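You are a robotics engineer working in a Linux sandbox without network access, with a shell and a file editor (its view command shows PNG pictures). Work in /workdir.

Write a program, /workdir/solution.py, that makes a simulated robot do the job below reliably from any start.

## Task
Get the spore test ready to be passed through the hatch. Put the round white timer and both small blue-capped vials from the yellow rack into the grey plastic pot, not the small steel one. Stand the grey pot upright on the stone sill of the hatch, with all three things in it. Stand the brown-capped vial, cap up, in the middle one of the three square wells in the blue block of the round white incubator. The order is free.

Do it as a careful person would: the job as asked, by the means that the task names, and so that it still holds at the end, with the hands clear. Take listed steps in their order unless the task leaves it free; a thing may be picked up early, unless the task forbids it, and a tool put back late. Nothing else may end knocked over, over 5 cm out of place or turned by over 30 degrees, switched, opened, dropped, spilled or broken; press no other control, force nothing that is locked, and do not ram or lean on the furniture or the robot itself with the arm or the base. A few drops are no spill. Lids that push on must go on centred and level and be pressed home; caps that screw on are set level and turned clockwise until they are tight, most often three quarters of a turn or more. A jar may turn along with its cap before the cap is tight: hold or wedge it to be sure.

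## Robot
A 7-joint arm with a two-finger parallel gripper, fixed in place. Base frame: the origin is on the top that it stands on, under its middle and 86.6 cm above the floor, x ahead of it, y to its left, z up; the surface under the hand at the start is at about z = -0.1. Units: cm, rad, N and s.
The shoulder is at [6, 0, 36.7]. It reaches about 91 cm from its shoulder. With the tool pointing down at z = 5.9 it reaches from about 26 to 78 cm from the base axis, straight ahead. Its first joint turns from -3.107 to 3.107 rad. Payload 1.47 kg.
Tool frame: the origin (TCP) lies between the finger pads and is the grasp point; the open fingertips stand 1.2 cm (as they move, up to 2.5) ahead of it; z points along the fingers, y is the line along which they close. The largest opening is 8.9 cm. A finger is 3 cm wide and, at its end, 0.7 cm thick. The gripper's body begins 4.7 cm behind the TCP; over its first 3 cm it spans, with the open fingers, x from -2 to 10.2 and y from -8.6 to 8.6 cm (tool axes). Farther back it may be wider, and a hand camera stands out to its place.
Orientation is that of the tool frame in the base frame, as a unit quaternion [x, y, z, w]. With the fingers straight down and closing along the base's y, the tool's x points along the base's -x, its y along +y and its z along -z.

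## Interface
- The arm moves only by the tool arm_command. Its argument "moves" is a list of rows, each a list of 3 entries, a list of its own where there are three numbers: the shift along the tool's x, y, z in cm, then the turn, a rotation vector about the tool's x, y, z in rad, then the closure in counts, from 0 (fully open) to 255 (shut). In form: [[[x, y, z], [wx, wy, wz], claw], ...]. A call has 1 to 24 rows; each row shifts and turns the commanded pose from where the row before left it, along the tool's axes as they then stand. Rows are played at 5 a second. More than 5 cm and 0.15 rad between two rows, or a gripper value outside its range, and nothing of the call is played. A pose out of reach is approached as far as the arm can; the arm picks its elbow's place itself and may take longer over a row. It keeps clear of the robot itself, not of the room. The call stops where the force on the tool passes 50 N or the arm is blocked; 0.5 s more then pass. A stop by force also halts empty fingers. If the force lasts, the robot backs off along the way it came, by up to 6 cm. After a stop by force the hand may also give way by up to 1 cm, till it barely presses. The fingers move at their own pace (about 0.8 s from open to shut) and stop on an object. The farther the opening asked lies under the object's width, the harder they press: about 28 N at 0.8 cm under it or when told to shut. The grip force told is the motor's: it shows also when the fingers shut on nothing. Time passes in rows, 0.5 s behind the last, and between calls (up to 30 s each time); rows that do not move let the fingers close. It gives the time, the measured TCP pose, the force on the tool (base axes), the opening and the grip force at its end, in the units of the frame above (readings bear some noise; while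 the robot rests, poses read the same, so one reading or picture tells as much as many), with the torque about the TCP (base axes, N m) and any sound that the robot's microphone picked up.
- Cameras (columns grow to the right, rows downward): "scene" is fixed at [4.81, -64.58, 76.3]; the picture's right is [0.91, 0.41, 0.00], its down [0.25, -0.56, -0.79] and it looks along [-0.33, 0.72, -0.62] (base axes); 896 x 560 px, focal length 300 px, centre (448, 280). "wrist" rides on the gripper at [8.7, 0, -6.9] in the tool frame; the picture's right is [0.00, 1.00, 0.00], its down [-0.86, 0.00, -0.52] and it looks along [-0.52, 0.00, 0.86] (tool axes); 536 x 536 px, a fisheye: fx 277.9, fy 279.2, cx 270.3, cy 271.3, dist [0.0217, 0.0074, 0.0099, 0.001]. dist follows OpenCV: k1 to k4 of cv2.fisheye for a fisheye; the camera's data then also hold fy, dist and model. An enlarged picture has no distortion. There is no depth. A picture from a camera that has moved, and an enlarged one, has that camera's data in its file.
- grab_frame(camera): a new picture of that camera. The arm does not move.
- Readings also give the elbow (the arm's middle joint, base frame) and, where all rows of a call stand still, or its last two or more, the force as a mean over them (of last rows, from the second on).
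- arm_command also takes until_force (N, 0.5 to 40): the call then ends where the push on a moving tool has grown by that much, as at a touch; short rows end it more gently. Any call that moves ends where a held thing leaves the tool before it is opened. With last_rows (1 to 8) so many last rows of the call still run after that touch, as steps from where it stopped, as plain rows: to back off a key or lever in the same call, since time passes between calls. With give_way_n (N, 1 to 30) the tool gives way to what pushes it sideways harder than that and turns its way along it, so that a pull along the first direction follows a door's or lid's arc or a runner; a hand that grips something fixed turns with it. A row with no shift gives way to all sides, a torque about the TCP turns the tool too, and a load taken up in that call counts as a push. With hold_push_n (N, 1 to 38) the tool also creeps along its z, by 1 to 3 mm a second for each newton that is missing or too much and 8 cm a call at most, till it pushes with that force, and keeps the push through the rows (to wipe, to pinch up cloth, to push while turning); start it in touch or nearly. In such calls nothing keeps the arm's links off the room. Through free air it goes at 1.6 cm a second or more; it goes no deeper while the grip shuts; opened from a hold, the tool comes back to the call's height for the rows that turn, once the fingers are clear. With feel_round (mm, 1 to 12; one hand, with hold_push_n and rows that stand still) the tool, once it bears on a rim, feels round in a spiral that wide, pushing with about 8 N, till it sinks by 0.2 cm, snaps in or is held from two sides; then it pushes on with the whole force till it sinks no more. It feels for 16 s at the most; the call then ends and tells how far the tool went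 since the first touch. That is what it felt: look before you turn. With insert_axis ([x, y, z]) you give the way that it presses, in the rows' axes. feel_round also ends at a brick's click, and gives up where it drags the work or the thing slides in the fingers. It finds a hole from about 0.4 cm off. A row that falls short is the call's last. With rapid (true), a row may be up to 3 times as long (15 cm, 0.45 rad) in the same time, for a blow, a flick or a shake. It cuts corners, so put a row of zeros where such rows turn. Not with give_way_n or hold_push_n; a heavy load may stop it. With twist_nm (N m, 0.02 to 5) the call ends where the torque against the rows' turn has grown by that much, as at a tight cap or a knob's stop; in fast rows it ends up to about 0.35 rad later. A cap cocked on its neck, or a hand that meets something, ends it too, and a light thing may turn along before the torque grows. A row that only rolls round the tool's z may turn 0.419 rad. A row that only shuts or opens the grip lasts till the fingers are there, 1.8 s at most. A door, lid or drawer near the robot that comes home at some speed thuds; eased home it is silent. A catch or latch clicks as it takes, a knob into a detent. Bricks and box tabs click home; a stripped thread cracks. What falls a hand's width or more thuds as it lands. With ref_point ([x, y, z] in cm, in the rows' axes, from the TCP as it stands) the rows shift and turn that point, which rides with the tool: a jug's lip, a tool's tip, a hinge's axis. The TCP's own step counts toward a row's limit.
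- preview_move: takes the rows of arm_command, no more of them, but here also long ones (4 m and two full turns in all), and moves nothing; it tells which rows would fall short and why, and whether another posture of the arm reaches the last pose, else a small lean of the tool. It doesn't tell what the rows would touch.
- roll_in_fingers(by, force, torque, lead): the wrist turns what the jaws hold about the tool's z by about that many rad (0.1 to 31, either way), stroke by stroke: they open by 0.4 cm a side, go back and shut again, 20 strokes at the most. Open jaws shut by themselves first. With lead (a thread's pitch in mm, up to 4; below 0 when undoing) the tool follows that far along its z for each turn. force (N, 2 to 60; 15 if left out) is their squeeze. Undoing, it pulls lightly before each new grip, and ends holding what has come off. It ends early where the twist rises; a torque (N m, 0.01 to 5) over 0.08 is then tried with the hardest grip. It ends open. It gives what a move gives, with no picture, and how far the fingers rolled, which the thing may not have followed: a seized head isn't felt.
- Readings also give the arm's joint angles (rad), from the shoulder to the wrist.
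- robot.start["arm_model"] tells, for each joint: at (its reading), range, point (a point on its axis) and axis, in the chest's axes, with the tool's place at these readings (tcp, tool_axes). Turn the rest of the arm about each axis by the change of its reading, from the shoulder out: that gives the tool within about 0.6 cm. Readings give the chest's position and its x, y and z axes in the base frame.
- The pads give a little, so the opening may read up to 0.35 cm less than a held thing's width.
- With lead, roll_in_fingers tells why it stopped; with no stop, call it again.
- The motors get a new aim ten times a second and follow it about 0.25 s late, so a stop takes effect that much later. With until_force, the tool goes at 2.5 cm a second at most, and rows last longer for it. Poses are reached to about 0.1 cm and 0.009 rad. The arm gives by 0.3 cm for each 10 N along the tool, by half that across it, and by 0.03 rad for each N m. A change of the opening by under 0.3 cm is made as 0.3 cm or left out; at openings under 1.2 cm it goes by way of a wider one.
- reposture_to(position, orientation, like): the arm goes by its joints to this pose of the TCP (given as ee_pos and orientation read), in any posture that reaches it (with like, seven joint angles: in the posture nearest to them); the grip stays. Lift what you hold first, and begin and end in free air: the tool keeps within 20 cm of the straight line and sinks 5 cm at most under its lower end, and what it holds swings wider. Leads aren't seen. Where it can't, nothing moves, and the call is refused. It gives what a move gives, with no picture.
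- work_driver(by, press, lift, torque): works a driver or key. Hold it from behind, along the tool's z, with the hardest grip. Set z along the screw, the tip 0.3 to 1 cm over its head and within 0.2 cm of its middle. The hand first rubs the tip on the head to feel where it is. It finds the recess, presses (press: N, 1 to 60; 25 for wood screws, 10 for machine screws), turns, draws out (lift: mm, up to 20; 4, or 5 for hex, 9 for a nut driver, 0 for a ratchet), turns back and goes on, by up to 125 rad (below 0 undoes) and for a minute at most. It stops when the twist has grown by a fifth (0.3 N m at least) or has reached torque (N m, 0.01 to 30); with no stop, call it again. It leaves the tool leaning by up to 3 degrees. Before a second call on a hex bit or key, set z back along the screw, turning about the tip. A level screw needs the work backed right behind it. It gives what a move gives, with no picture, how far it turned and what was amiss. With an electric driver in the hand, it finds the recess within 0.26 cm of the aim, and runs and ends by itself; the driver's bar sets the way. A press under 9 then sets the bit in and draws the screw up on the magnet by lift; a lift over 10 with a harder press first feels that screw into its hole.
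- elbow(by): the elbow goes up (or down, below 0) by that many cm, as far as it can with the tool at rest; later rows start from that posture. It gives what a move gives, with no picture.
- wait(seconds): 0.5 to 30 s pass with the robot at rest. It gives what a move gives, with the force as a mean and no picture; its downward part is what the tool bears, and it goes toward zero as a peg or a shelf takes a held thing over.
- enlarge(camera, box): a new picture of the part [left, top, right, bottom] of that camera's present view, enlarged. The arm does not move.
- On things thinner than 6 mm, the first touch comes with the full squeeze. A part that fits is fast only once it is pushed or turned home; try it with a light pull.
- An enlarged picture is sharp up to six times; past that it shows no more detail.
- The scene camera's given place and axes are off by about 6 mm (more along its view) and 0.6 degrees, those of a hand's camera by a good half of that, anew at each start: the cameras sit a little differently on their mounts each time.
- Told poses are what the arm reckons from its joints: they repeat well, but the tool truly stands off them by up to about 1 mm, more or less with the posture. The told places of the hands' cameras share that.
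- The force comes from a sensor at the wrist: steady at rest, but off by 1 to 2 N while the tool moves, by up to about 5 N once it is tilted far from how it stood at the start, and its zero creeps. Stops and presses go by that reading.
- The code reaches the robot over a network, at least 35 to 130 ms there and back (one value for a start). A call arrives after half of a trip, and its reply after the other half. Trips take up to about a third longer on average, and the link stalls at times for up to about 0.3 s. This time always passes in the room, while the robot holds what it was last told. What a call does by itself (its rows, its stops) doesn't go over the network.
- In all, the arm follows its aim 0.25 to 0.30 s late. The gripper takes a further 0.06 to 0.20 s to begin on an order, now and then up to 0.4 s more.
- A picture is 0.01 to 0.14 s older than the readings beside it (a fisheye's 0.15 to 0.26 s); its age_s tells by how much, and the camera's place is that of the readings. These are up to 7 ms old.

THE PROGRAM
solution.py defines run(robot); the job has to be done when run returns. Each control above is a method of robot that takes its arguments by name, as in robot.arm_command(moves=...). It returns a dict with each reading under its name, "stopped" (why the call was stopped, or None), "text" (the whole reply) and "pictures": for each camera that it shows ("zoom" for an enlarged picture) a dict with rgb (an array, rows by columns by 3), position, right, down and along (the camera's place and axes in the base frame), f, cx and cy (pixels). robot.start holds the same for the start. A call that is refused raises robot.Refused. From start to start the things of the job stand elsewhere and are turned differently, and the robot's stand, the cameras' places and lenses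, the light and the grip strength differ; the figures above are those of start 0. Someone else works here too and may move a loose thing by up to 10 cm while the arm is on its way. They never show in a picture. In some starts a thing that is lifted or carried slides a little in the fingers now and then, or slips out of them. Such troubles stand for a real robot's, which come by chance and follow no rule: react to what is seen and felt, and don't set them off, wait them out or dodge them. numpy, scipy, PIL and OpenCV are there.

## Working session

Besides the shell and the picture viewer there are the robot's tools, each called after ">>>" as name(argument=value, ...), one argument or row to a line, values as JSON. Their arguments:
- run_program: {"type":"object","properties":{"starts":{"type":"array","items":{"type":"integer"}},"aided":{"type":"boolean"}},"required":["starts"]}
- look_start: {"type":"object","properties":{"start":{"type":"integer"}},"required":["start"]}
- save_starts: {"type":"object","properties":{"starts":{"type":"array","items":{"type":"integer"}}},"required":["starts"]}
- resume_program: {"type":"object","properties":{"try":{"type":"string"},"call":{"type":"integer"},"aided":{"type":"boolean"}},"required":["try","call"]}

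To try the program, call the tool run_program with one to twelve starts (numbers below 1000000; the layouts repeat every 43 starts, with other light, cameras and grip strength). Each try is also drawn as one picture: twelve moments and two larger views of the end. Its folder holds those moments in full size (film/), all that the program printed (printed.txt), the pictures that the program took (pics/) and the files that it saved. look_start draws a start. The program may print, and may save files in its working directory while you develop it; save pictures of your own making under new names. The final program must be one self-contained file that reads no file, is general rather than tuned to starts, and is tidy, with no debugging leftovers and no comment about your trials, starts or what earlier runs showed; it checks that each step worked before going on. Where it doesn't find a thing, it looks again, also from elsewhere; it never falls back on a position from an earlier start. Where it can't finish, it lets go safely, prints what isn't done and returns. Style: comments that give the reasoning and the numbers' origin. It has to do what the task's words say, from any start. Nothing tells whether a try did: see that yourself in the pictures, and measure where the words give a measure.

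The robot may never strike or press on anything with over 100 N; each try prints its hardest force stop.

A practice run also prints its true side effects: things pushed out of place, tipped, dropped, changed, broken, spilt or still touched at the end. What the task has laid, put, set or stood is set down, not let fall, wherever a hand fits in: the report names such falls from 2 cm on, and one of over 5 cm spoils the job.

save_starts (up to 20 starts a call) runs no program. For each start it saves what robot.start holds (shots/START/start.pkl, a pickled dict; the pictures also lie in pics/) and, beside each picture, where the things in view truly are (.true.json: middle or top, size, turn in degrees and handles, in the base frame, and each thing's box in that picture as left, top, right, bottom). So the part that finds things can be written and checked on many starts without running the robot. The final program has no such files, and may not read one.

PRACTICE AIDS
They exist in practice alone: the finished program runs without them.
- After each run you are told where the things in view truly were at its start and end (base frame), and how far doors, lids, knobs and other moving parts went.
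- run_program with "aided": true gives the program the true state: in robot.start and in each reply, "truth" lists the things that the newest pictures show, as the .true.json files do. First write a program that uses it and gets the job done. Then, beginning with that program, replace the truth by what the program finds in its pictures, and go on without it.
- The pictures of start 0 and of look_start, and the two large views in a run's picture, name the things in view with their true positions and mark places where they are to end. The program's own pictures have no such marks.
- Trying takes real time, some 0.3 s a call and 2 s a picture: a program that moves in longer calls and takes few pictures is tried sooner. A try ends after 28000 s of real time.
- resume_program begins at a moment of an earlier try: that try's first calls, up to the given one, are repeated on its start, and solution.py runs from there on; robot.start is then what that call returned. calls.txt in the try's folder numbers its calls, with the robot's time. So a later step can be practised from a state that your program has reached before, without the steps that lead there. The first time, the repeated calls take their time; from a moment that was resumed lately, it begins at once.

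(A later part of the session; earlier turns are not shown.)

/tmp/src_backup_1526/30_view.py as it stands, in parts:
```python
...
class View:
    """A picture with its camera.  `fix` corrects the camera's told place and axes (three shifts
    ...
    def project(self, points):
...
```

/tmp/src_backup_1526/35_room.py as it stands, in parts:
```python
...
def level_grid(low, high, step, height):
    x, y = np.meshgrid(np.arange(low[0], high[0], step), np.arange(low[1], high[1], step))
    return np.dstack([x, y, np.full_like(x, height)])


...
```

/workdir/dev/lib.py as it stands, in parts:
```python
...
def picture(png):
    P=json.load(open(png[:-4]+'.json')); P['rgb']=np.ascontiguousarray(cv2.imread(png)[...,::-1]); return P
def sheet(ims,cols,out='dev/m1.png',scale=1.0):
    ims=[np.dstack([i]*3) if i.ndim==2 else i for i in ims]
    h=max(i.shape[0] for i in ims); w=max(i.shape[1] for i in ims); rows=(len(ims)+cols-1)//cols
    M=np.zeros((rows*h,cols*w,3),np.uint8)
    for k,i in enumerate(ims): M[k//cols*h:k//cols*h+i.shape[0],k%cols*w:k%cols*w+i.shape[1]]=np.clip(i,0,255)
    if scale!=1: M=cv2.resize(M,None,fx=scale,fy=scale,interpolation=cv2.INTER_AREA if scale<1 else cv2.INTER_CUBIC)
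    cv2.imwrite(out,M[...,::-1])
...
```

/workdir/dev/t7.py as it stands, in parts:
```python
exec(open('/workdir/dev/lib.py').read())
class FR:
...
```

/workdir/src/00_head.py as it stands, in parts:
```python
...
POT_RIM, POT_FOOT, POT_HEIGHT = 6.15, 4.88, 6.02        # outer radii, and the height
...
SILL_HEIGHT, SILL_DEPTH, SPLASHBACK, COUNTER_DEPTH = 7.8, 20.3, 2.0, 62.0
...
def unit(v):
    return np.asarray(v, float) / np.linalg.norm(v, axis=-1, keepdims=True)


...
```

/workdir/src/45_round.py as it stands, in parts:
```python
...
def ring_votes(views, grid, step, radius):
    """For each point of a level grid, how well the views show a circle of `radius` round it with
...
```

>>> run_program(
  starts=[72,73,74,75,76,77,78,79,80,81,82,83],
)

```text
start 72: the program ran to its end; ended at 376 s after 238 calls; force stops 0; side effects: none; picture: runs/027_start72/film.png
truly, at the start (base frame, cm): kitchen timer middle [17.7, -15.7, 1.6], turned -49.0 degrees; drip pot middle [42.8, -11.7, 2.9], turned 12.0 degrees; blue-capped control spore vial middle [31.0, -37.4, 3.3], turned -48.0 degrees; blue-capped processed spore vial middle [33.8, -40.5, 3.3], turned -48.0 degrees; hatch sill top [39.0, 28.0, 7.7], turned -48.0 degrees; brown-capped processed spore vial middle [28.2, -34.3, 3.3], turned -48.0 degrees; incubator middle well top [64.4, -50.3, 3.9], turned -48.0 degrees; vial rack middle [32.4, -38.9, 1.4], turned -48.0 degrees; dial middle [17.7, -15.7, 4.7], turned to 0.0 degrees (shut 0.0, open 355.0)
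truly, at the end (base frame, cm): drip pot middle [53.9, 10.9, 10.7], turned 8.0 degrees; blue-capped control spore vial middle [54.7, 6.7, 10.9], turned -19.0 degrees; hatch sill top [39.0, 28.0, 7.7], turned -48.0 degrees; brown-capped processed spore vial middle [64.3, -50.3, 6.7], turned -32.0 degrees; incubator middle well top [64.4, -50.3, 3.9], turned -48.0 degrees; vial rack middle [32.4, -38.9, 1.4], turned -48.0 degrees; gallipot middle [54.8, -27.9, 2.1], turned -48.0 degrees
truly, parts that move: dial turns from 0 (shut) to 355 (open) degrees: 0 at the start, 0 to 0.8 on the way, 0.7 at the end; sealer jaw turns from 0 (shut) to 36 (open) degrees: 36 at the start, 36 to 36 on the way, 36 at the end

start 73: the program ran to its end; ended at 389 s after 239 calls; force stops 0; side effects: none; picture: runs/027_start73/film.png
truly, at the start (base frame, cm): kitchen timer middle [6.2, -25.1, 1.3], turned -149.0 degrees; drip pot middle [47.4, -7.1, 2.6], turned -63.0 degrees; blue-capped control spore vial middle [34.3, -36.0, 3.0], turned -45.0 degrees; blue-capped processed spore vial middle [37.3, -39.0, 3.0], turned -45.0 degrees; hatch sill top [39.5, 29.7, 7.4], turned -45.0 degrees; brown-capped processed spore vial middle [31.4, -33.0, 3.0], turned -45.0 degrees; incubator middle well top [68.3, -47.5, 3.6], turned -45.0 degrees; dial middle [6.2, -25.1, 4.4], turned to 0.0 degrees (shut 0.0, open 355.0); vial rack middle [35.8, -37.5, 1.1], turned -45.0 degrees
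truly, at the end (base frame, cm): kitchen timer middle [54.5, 15.2, 9.5], turned -141.0 degrees; drip pot middle [54.6, 13.8, 10.4], turned -55.0 degrees; hatch sill top [39.5, 29.7, 7.4], turned -45.0 degrees; brown-capped processed spore vial middle [68.2, -47.5, 6.4], turned -45.0 degrees; incubator middle well top [68.3, -47.5, 3.6], turned -45.0 degrees; vial rack middle [35.8, -37.5, 1.1], turned -45.0 degrees; gallipot middle [57.8, -25.5, 1.8], turned -45.0 degrees
truly, parts that move: dial turns from 0 (shut) to 355 (open) degrees: 0 at the start, 0 to 0.4 on the way, 0.3 at the end; sealer jaw turns from 0 (shut) to 36 (open) degrees: 36 at the start, 36 to 36 on the way, 36 at the end

start 74: the program ran to its end; ended at 564 s after 349 calls; force stops 0; side effects: none; picture: runs/027_start74/film.png
truly, at the start (base frame, cm): kitchen timer middle [11.9, -18.7, 1.7], turned -80.0 degrees; drip pot middle [28.7, 9.5, 3.0], turned 20.0 degrees; blue-capped control spore vial middle [48.4, -4.2, 3.4], turned 2.0 degrees; blue-capped processed spore vial middle [52.6, -4.1, 3.4], turned 2.0 degrees; hatch sill top [3.9, 44.4, 7.8], turned 2.0 degrees; brown-capped processed spore vial middle [44.2, -4.3, 3.4], turned 2.0 degrees; incubator middle well top [80.0, 12.8, 4.0], turned 2.0 degrees; hatch right bolt middle [43.5, 34.4, 57.3], slid to 0.0 (shut 0.0, open 4.0); gallipot middle [56.7, 20.1, 2.2], turned 2.0 degrees
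truly, at the end (base frame, cm): drip pot middle [26.1, 44.5, 10.8], turned 7.0 degrees; brown-capped processed spore vial middle [80.0, 12.8, 6.8], turned 17.0 degrees; incubator middle well top [80.0, 12.8, 4.0], turned 2.0 degrees; vial rack middle [50.5, -4.1, 1.5], turned 2.0 degrees; gallipot middle [56.7, 20.1, 2.2], turned 2.0 degrees
truly, parts that move: hatch right bolt slides from 0 (shut) to 40 (open) mm: 0 at the start, 0 to 0 on the way, 0 at the end; dial turns from 0 (shut) to 355 (open) degrees: 0 at the start, 0 to 1.2 on the way, 0.9 at the end; sealer jaw turns from 0 (shut) to 36 (open) degrees: 36 at the start, 36 to 36 on the way, 36 at the end
Looking again: the grey pot isn't where it was.

start 75: the program ran to its end; ended at 407 s after 245 calls; force stops 0; side effects: none; picture: runs/027_start75/film.png
truly, at the start (base frame, cm): kitchen timer middle [32.2, 2.5, 1.2], turned 7.0 degrees; drip pot middle [52.3, -13.1, 2.5], turned -165.0 degrees; blue-capped control spore vial middle [33.2, -34.8, 2.8], turned -51.0 degrees; blue-capped processed spore vial middle [35.8, -38.1, 2.8], turned -51.0 degrees; hatch sill top [45.3, 30.0, 7.2], turned -51.0 degrees; brown-capped processed spore vial middle [30.5, -31.5, 2.8], turned -51.0 degrees; incubator middle well top [65.7, -49.8, 3.4], turned -51.0 degrees; dial middle [32.2, 2.5, 4.2], turned to 0.0 degrees (shut 0.0, open 355.0)
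truly, at the end (base frame, cm): drip pot middle [59.6, 11.8, 10.3], turned -171.0 degrees; blue-capped processed spore vial middle [62.5, 13.6, 9.3], turned -97.0 degrees; hatch sill top [45.3, 30.0, 7.2], turned -51.0 degrees; brown-capped processed spore vial middle [65.6, -49.8, 6.2], turned -52.0 degrees; incubator middle well top [65.7, -49.8, 3.4], turned -51.0 degrees; vial rack middle [34.5, -36.4, 0.9], turned -51.0 degrees; gallipot middle [57.6, -26.9, 1.7], turned -51.0 degrees
truly, parts that move: dial turns from 0 (shut) to 355 (open) degrees: 0 at the start, 0 to 0.1 on the way, 0.1 at the end

start 76: the program ran to its end; ended at 391 s after 240 calls; force stops 0; side effects: none; picture: runs/027_start76/film.png
truly, at the start (base frame, cm): kitchen timer middle [18.3, -27.8, 1.7], turned -36.0 degrees; drip pot middle [34.2, -12.4, 3.0], turned 8.0 degrees; blue-capped control spore vial middle [39.2, -37.7, 3.4], turned -41.0 degrees; blue-capped processed spore vial middle [42.3, -40.5, 3.4], turned -41.0 degrees; hatch sill top [39.9, 28.1, 7.8], turned -41.0 degrees; brown-capped processed spore vial middle [36.0, -35.0, 3.4], turned -41.0 degrees; incubator middle well top [73.8, -46.9, 4.0], turned -41.0 degrees; hatch right bolt middle [62.0, -6.2, 57.2], slid to 0.0 (shut 0.0, open 4.0); gallipot middle [61.8, -25.7, 2.2], turned -41.0 degrees; dial middle [18.3, -27.8, 4.7], turned to 0.0 degrees (shut 0.0, open 355.0); vial rack middle [40.7, -39.1, 1.5], turned -41.0 degrees
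truly, at the end (base frame, cm): drip pot middle [56.0, 13.1, 10.8], turned -3.0 degrees; hatch sill top [39.9, 28.1, 7.8], turned -41.0 degrees; brown-capped processed spore vial middle [73.8, -46.9, 6.8], turned -26.0 degrees; incubator middle well top [73.8, -46.9, 4.0], turned -41.0 degrees; vial rack middle [40.7, -39.1, 1.5], turned -41.0 degrees; gallipot middle [61.8, -25.7, 2.2], turned -41.0 degrees
truly, parts that move: hatch right bolt slides from 0 (shut) to 40 (open) mm: 0 at the start, 0 to 0 on the way, 0 at the end; dial turns from 0 (shut) to 355 (open) degrees: 0 at the start, 0 to 0 on the way, 0 at the end; sealer jaw turns from 0 (shut) to 36 (open) degrees: 36 at the start, 36 to 36 on the way, 36 at the end

start 77: the program ran to its end; ended at 395 s after 238 calls; force stops 0; side effects: none; picture: runs/027_start77/film.png
truly, at the start (base frame, cm): kitchen timer middle [46.1, -19.3, 1.5], turned 151.0 degrees; drip pot middle [39.5, 15.5, 2.8], turned -9.0 degrees; blue-capped control spore vial middle [55.2, -7.8, 3.2], turned -3.0 degrees; blue-capped processed spore vial middle [59.4, -8.0, 3.2], turned -3.0 degrees; hatch sill top [14.8, 44.2, 7.6], turned -3.0 degrees; brown-capped processed spore vial middle [51.0, -7.6, 3.2], turned -3.0 degrees; incubator middle well top [88.0, 6.7, 3.8], turned -3.0 degrees; dial middle [46.1, -19.3, 4.6], turned to 0.0 degrees (shut 0.0, open 355.0); vial rack middle [57.3, -7.9, 1.3], turned -3.0 degrees; gallipot middle [65.5, 15.8, 2.0], turned -3.0 degrees
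truly, at the end (base frame, cm): kitchen timer middle [36.0, 42.6, 9.7], turned 175.0 degrees; drip pot middle [37.4, 42.5, 10.6], turned -45.0 degrees; blue-capped processed spore vial middle [39.4, 45.0, 8.5], turned 48.0 degrees; hatch sill top [14.8, 44.2, 7.6], turned -3.0 degrees; brown-capped processed spore vial middle [87.9, 6.6, 6.6], turned 157.0 degrees; incubator middle well top [88.0, 6.7, 3.8], turned -3.0 degrees; vial rack middle [57.3, -7.9, 1.3], turned -3.0 degrees; gallipot middle [65.5, 15.8, 2.0], turned -3.0 degrees
truly, parts that move: dial turns from 0 (shut) to 355 (open) degrees: 0 at the start, 0 to 0 on the way, 0 at the end; sealer jaw turns from 0 (shut) to 36 (open) degrees: 36 at the start, 36 to 36 on the way, 36 at the end

start 78: the program ran to its end; ended at 527 s after 315 calls; force stops 0; side effects: none; picture: runs/027_start78/film.png
truly, at the start (base frame, cm): kitchen timer middle [18.8, -18.8, 1.4], turned 83.0 degrees; drip pot middle [32.4, 14.1, 2.7], turned -5.0 degrees; blue-capped control spore vial middle [56.5, -12.7, 3.0], turned -4.0 degrees; blue-capped processed spore vial middle [60.7, -13.0, 3.0], turned -4.0 degrees; hatch sill top [17.2, 40.2, 7.4], turned -4.0 degrees; brown-capped processed spore vial middle [52.3, -12.4, 3.0], turned -4.0 degrees; incubator middle well top [89.6, 1.0, 3.6], turned -4.0 degrees; gallipot middle [67.3, 10.6, 1.9], turned -4.0 degrees
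truly, at the end (base frame, cm): drip pot middle [39.7, 37.8, 10.5], turned -68.0 degrees; blue-capped control spore vial middle [40.8, 35.6, 10.6], turned 21.0 degrees; hatch sill top [17.2, 40.2, 7.4], turned -4.0 degrees; brown-capped processed spore vial middle [89.6, 0.9, 6.4], turned 20.0 degrees; incubator middle well top [89.6, 1.0, 3.6], turned -4.0 degrees; vial rack middle [58.6, -12.9, 1.1], turned -4.0 degrees; gallipot middle [67.3, 10.6, 1.9], turned -4.0 degrees
truly, parts that move: dial turns from 0 (shut) to 355 (open) degrees: 0 at the start, 0 to 0.2 on the way, 0.2 at the end; sealer jaw turns from 0 (shut) to 36 (open) degrees: 36 at the start, 36 to 36 on the way, 36 at the end
Looking again: lifting the blue-capped vial failed (stopped in row 6: the held thing left the tool; the commanded pose is now the measured one).

start 79: the program ran to its end; ended at 576 s after 343 calls; force stops 0; side effects: none; picture: runs/027_start79/film.png
truly, at the start (base frame, cm): kitchen timer middle [27.1, 2.2, 1.2], turned -17.0 degrees; drip pot middle [50.2, -8.7, 2.5], turned -146.0 degrees; blue-capped control spore vial middle [41.9, -38.7, 2.9], turned -43.0 degrees; blue-capped processed spore vial middle [45.0, -41.5, 2.9], turned -43.0 degrees; hatch sill top [44.4, 27.1, 7.3], turned -43.0 degrees; brown-capped processed spore vial middle [38.8, -35.8, 2.9], turned -43.0 degrees; incubator middle well top [76.4, -48.8, 3.5], turned -43.0 degrees; vial rack middle [43.5, -40.1, 1.0], turned -43.0 degrees
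truly, at the end (base frame, cm): kitchen timer middle [60.0, 12.0, 9.4], turned -48.0 degrees; drip pot middle [60.9, 11.2, 10.3], turned -120.0 degrees; blue-capped control spore vial middle [62.6, 9.6, 8.8], turned -42.0 degrees; hatch sill top [44.4, 27.1, 7.3], turned -43.0 degrees; brown-capped processed spore vial middle [76.3, -48.7, 6.3], turned -28.0 degrees; incubator middle well top [76.4, -48.8, 3.5], turned -43.0 degrees; vial rack middle [43.5, -40.1, 1.0], turned -43.0 degrees; gallipot middle [64.9, -27.3, 1.7], turned -43.0 degrees
truly, parts that move: dial turns from 0 (shut) to 355 (open) degrees: 0 at the start, 0 to 0.1 on the way, 0.1 at the end
Looking again: a move didn't get there (the held thing left the tool; the commanded pose is now the measured one).

start 80: the program ran to its end; ended at 534 s after 327 calls; force stops 0; side effects: none; picture: runs/027_start80/film.png
truly, at the start (base frame, cm): kitchen timer middle [26.8, -5.1, 1.3], turned -60.0 degrees; drip pot middle [46.5, -7.7, 2.6], turned -92.0 degrees; blue-capped control spore vial middle [34.8, -38.0, 3.0], turned -45.0 degrees; blue-capped processed spore vial middle [37.8, -40.9, 3.0], turned -45.0 degrees; hatch sill top [39.5, 27.8, 7.4], turned -45.0 degrees; brown-capped processed spore vial middle [31.8, -35.0, 3.0], turned -45.0 degrees; incubator middle well top [68.9, -49.2, 3.6], turned -45.0 degrees; hatch right bolt middle [59.5, -7.8, 56.8], slid to 0.0 (shut 0.0, open 4.0); dial middle [26.8, -5.1, 4.3], turned to 0.0 degrees (shut 0.0, open 355.0); gallipot middle [58.2, -27.3, 1.8], turned -45.0 degrees; vial rack middle [36.3, -39.4, 1.1], turned -45.0 degrees
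truly, at the end (base frame, cm): kitchen timer middle [55.7, 11.9, 9.5], turned -39.0 degrees; drip pot middle [54.5, 11.7, 10.4], turned -86.0 degrees; brown-capped processed spore vial middle [69.0, -49.3, 6.4], turned 174.0 degrees; incubator middle well top [68.9, -49.2, 3.6], turned -45.0 degrees; vial rack middle [36.3, -39.4, 1.1], turned -45.0 degrees; gallipot middle [58.2, -27.3, 1.8], turned -45.0 degrees
truly, parts that move: hatch right bolt slides from 0 (shut) to 40 (open) mm: 0 at the start, 0 to 0 on the way, 0 at the end; dial turns from 0 (shut) to 355 (open) degrees: 0 at the start, 0 to 0 on the way, 0 at the end
Looking again: the timer isn't where it was.

start 81: the program ran to its end; ended at 378 s after 236 calls; force stops 0; side effects: none; picture: runs/027_start81/film.png
truly, at the start (base frame, cm): kitchen timer middle [21.5, -5.2, 0.8], turned -134.0 degrees; drip pot middle [37.5, 1.8, 2.1], turned 148.0 degrees; blue-capped control spore vial middle [36.6, -32.2, 2.5], turned -44.0 degrees; blue-capped processed spore vial middle [39.6, -35.1, 2.5], turned -44.0 degrees; hatch sill top [40.4, 33.6, 6.9], turned -44.0 degrees; brown-capped processed spore vial middle [33.6, -29.3, 2.5], turned -44.0 degrees; incubator middle well top [70.8, -43.0, 3.1], turned -44.0 degrees; hatch right bolt middle [60.9, -1.7, 56.4], slid to 0.0 (shut 0.0, open 4.0); gallipot middle [59.8, -21.2, 1.3], turned -44.0 degrees; dial middle [21.5, -5.2, 3.9], turned to 0.0 degrees (shut 0.0, open 355.0); vial rack middle [38.1, -33.7, 0.6], turned -44.0 degrees
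truly, at the end (base frame, cm): drip pot middle [56.7, 17.6, 9.9], turned 98.0 degrees; hatch sill top [40.4, 33.6, 6.9], turned -44.0 degrees; brown-capped processed spore vial middle [70.8, -42.9, 5.9], turned -29.0 degrees; incubator middle well top [70.8, -43.0, 3.1], turned -44.0 degrees; vial rack middle [38.1, -33.7, 0.6], turned -44.0 degrees; gallipot middle [59.8, -21.2, 1.3], turned -44.0 degrees
truly, parts that move: hatch right bolt slides from 0 (shut) to 40 (open) mm: 0 at the start, 0 to 0 on the way, 0 at the end; dial turns from 0 (shut) to 355 (open) degrees: 0 at the start, 0 to 0.1 on the way, 0.1 at the end; sealer jaw turns from 0 (shut) to 36 (open) degrees: 36 at the start, 36 to 36 on the way, 36 at the end

start 82: the program ran to its end; ended at 391 s after 238 calls; force stops 0; side effects: none; picture: runs/027_start82/film.png
truly, at the start (base frame, cm): kitchen timer middle [15.8, -22.3, 1.1], turned -47.0 degrees; drip pot middle [34.2, -1.5, 2.4], turned 15.0 degrees; blue-capped control spore vial middle [42.5, -30.4, 2.7], turned -38.0 degrees; blue-capped processed spore vial middle [45.8, -33.0, 2.7], turned -38.0 degrees; hatch sill top [39.7, 35.4, 7.1], turned -38.0 degrees; brown-capped processed spore vial middle [39.2, -27.8, 2.7], turned -38.0 degrees; incubator middle well top [77.6, -37.6, 3.3], turned -38.0 degrees; vial rack middle [44.2, -31.7, 0.8], turned -38.0 degrees; dial middle [15.8, -22.3, 4.1], turned to 0.0 degrees (shut 0.0, open 355.0)
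truly, at the end (base frame, cm): drip pot middle [57.4, 21.1, 10.2], turned -21.0 degrees; hatch sill top [39.7, 35.4, 7.1], turned -38.0 degrees; brown-capped processed spore vial middle [77.6, -37.6, 6.1], turned -23.0 degrees; incubator middle well top [77.6, -37.6, 3.3], turned -38.0 degrees; vial rack middle [44.2, -31.7, 0.8], turned -38.0 degrees; gallipot middle [64.5, -17.1, 1.6], turned -38.0 degrees
truly, parts that move: dial turns from 0 (shut) to 355 (open) degrees: 0 at the start, 0 to 0.5 on the way, 0.4 at the end

start 83: the program ran to its end; ended at 392 s after 237 calls; force stops 0; side effects: none; picture: runs/027_start83/film.png
truly, at the start (base frame, cm): kitchen timer middle [9.3, -20.5, 0.9], turned -126.0 degrees; drip pot middle [26.0, -4.3, 2.2], turned 88.0 degrees; blue-capped control spore vial middle [35.3, -37.9, 2.6], turned -42.0 degrees; blue-capped processed spore vial middle [38.4, -40.7, 2.6], turned -42.0 degrees; hatch sill top [36.7, 28.0, 7.0], turned -42.0 degrees; brown-capped processed spore vial middle [32.2, -35.1, 2.6], turned -42.0 degrees; incubator middle well top [69.9, -47.4, 3.2], turned -42.0 degrees; dial middle [9.3, -20.5, 4.0], turned to 0.0 degrees (shut 0.0, open 355.0); vial rack middle [36.9, -39.3, 0.7], turned -42.0 degrees
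truly, at the end (base frame, cm): kitchen timer middle [53.0, 13.5, 9.1], turned -147.0 degrees; drip pot middle [52.8, 12.1, 10.0], turned -7.0 degrees; blue-capped processed spore vial middle [49.5, 9.4, 10.2], turned 31.0 degrees; hatch sill top [36.7, 28.0, 7.0], turned -42.0 degrees; brown-capped processed spore vial middle [69.8, -47.4, 6.0], turned -179.0 degrees; incubator middle well top [69.9, -47.4, 3.2], turned -42.0 degrees; vial rack middle [36.9, -39.3, 0.7], turned -42.0 degrees; gallipot middle [58.1, -26.1, 1.4], turned -42.0 degrees
truly, parts that move: dial turns from 0 (shut) to 355 (open) degrees: 0 at the start, 0 to 0.2 on the way, 0.2 at the end; sealer jaw turns from 0 (shut) to 36 (open) degrees: 36 at the start, 36 to 36 on the way, 36 at the end
```

```bash
cd /workdir && ls runs/027_start72 runs/027_start72/pics | tail -32 | tr '\n' ' '; cat runs/027_start72/printed.txt | head; tail -22 runs/027_start72/calls.txt | cut -c1-80
```

```text
205_wrist.json 205_wrist.png 210_wrist.json 210_wrist.png 223_wrist.json 223_wrist.png 228_wrist.json 228_wrist.png 231_wrist.json 231_wrist.png 236_wrist.json 236_wrist.png 240_wrist.json 240_wrist.png 243_wrist.json 243_wrist.png 246_wrist.json 246_wrist.png 250_zoom.json 250_zoom.png 253_zoom.json 253_zoom.png 258_wrist.json 258_wrist.png 261_wrist.json 261_wrist.png 266_zoom.json 266_zoom.png 270_zoom.json 270_zoom.png 273_zoom.json 273_zoom.png 217 345.5 s wait
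218 345.5 s enlarge
219 349.2 s reposture_to
220 350.7 s reposture_to
221 351.9 s reposture_to
222 352.9 s wait
223 352.9 s grab_frame
224 354.7 s reposture_to
225 355.8 s wait
226 355.8 s grab_frame
227 358.8 s reposture_to
228 360.5 s reposture_to
229 361.6 s wait
230 361.6 s enlarge
231 363.6 s reposture_to
232 365.4 s reposture_to
233 366.4 s wait
234 366.5 s enlarge
235 368.9 s reposture_to
236 370.0 s wait
237 370.0 s enlarge
238 375.9 s reposture_to
```

```bash
cd /workdir && cat > dev/final.py <<'E'
# contact sheet: the last two close looks at the pot and the last look at the wells of each try of a batch
exec(open('/workdir/dev/lib.py').read())
ims=[]
for d in sorted(glob.glob('runs/%s_start*'%sys.argv[1]),key=lambda d:int(d.split('start')[1])):
    fs=sorted(glob.glob(d+'/pics/*.png'),key=lambda f:int(os.path.basename(f).split('_')[0]))
    w=[k for k,f in enumerate(fs) if 'wrist' in f][-2:]
    views=[View(picture(fs[k])) for k in w]
    # where the two optical neighbourhoods meet: use the ring finder on the sill's level
    mid=np.mean([v.place for v in views],0); g=level_grid(mid-15,mid+15,0.25,SILL_HEIGHT+POT_HEIGHT-0.4)
    vt=ring_votes(views,g,0.25,POT_RIM); p=g[np.unravel_index(vt.argmax(),vt.shape)]
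    for v in views:
        c=v.project(p); h=135
        im=cv2.resize(cv2.getRectSubPix(v.rgb,(2*h,2*h),tuple(map(float,c))),(250,250),interpolation=cv2.INTER_AREA)
        im=np.uint8(255*(im/255.)**0.75)
        cv2.putText(im,d.split('start')[1],(4,20),0,0.7,(255,255,0),2); ims.append(im)
    ims.append(cv2.resize(picture(fs[-1])['rgb'],(250,250),interpolation=cv2.INTER_AREA))
sheet(ims,6,'dev/m1.png')
E
OMP_NUM_THREADS=1 python dev/final.py 027
```

```text
(no output)
```

View /workdir/dev/m1.png

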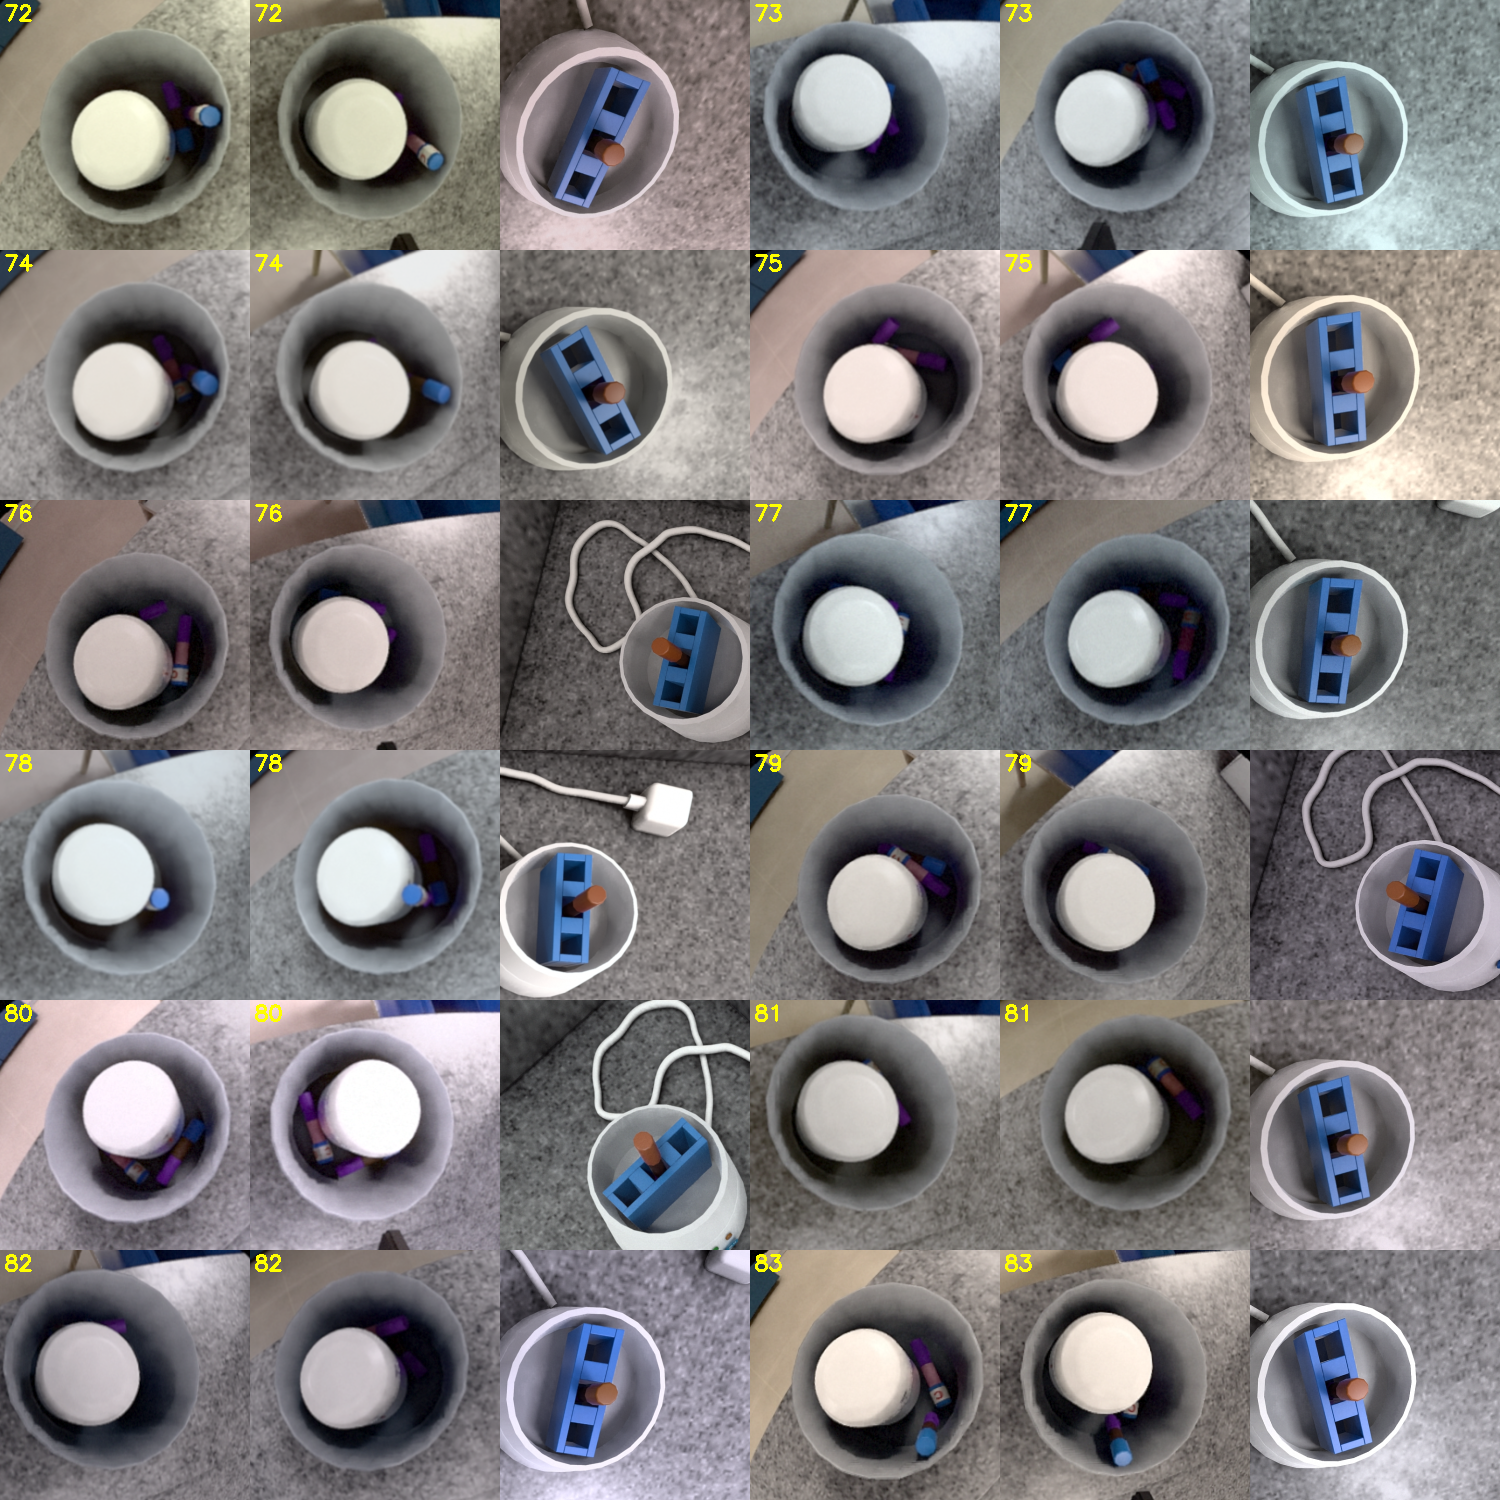

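```bash
cd /workdir && cat > /tmp/v.py <<'E'
exec(open('/workdir/dev/lib.py').read())
ims=[]
for s,p in ((77,(37.4,42.5,10.0)),(81,(56.7,17.6,9.3)),(82,(57.4,21.1,9.6))):
    fs=sorted(glob.glob('runs/027_start%d/pics/*.png'%s),key=lambda f:int(os.path.basename(f).split('_')[0]))
    got=[]
    for f in fs[-20:]:
        v=View(picture(f)); d=np.array(p)-v.place
        if 'wrist' in f and unit(d)[2]<-0.75: got.append((f,v))
    for f,v in (got+got)[:3]:
        c=v.project(np.array(p)); h=int(278*7/np.linalg.norm(np.array(p)-v.place))
        im=cv2.resize(cv2.getRectSubPix(v.rgb,(2*h,2*h),tuple(map(float,c))),(330,330),interpolation=cv2.INTER_CUBIC)
        im=np.uint8(255*(im/255.)**0.5); cv2.putText(im,'%d %s'%(s,os.path.basename(f)[:3]),(4,20),0,0.7,(255,255,0),2); ims.append(im)
    f=fs[-15]; im=np.uint8(255*(cv2.resize(picture(f)['rgb'],(330,330))/255.)**0.55); cv2.putText(im,'%d %s'%(s,os.path.basename(f)[:3]),(4,20),0,0.7,(255,255,0),2); ims.append(im)
sheet(ims,4,'dev/m2.png')
E
OMP_NUM_THREADS=1 python /tmp/v.py
```

```text
(no output)
```

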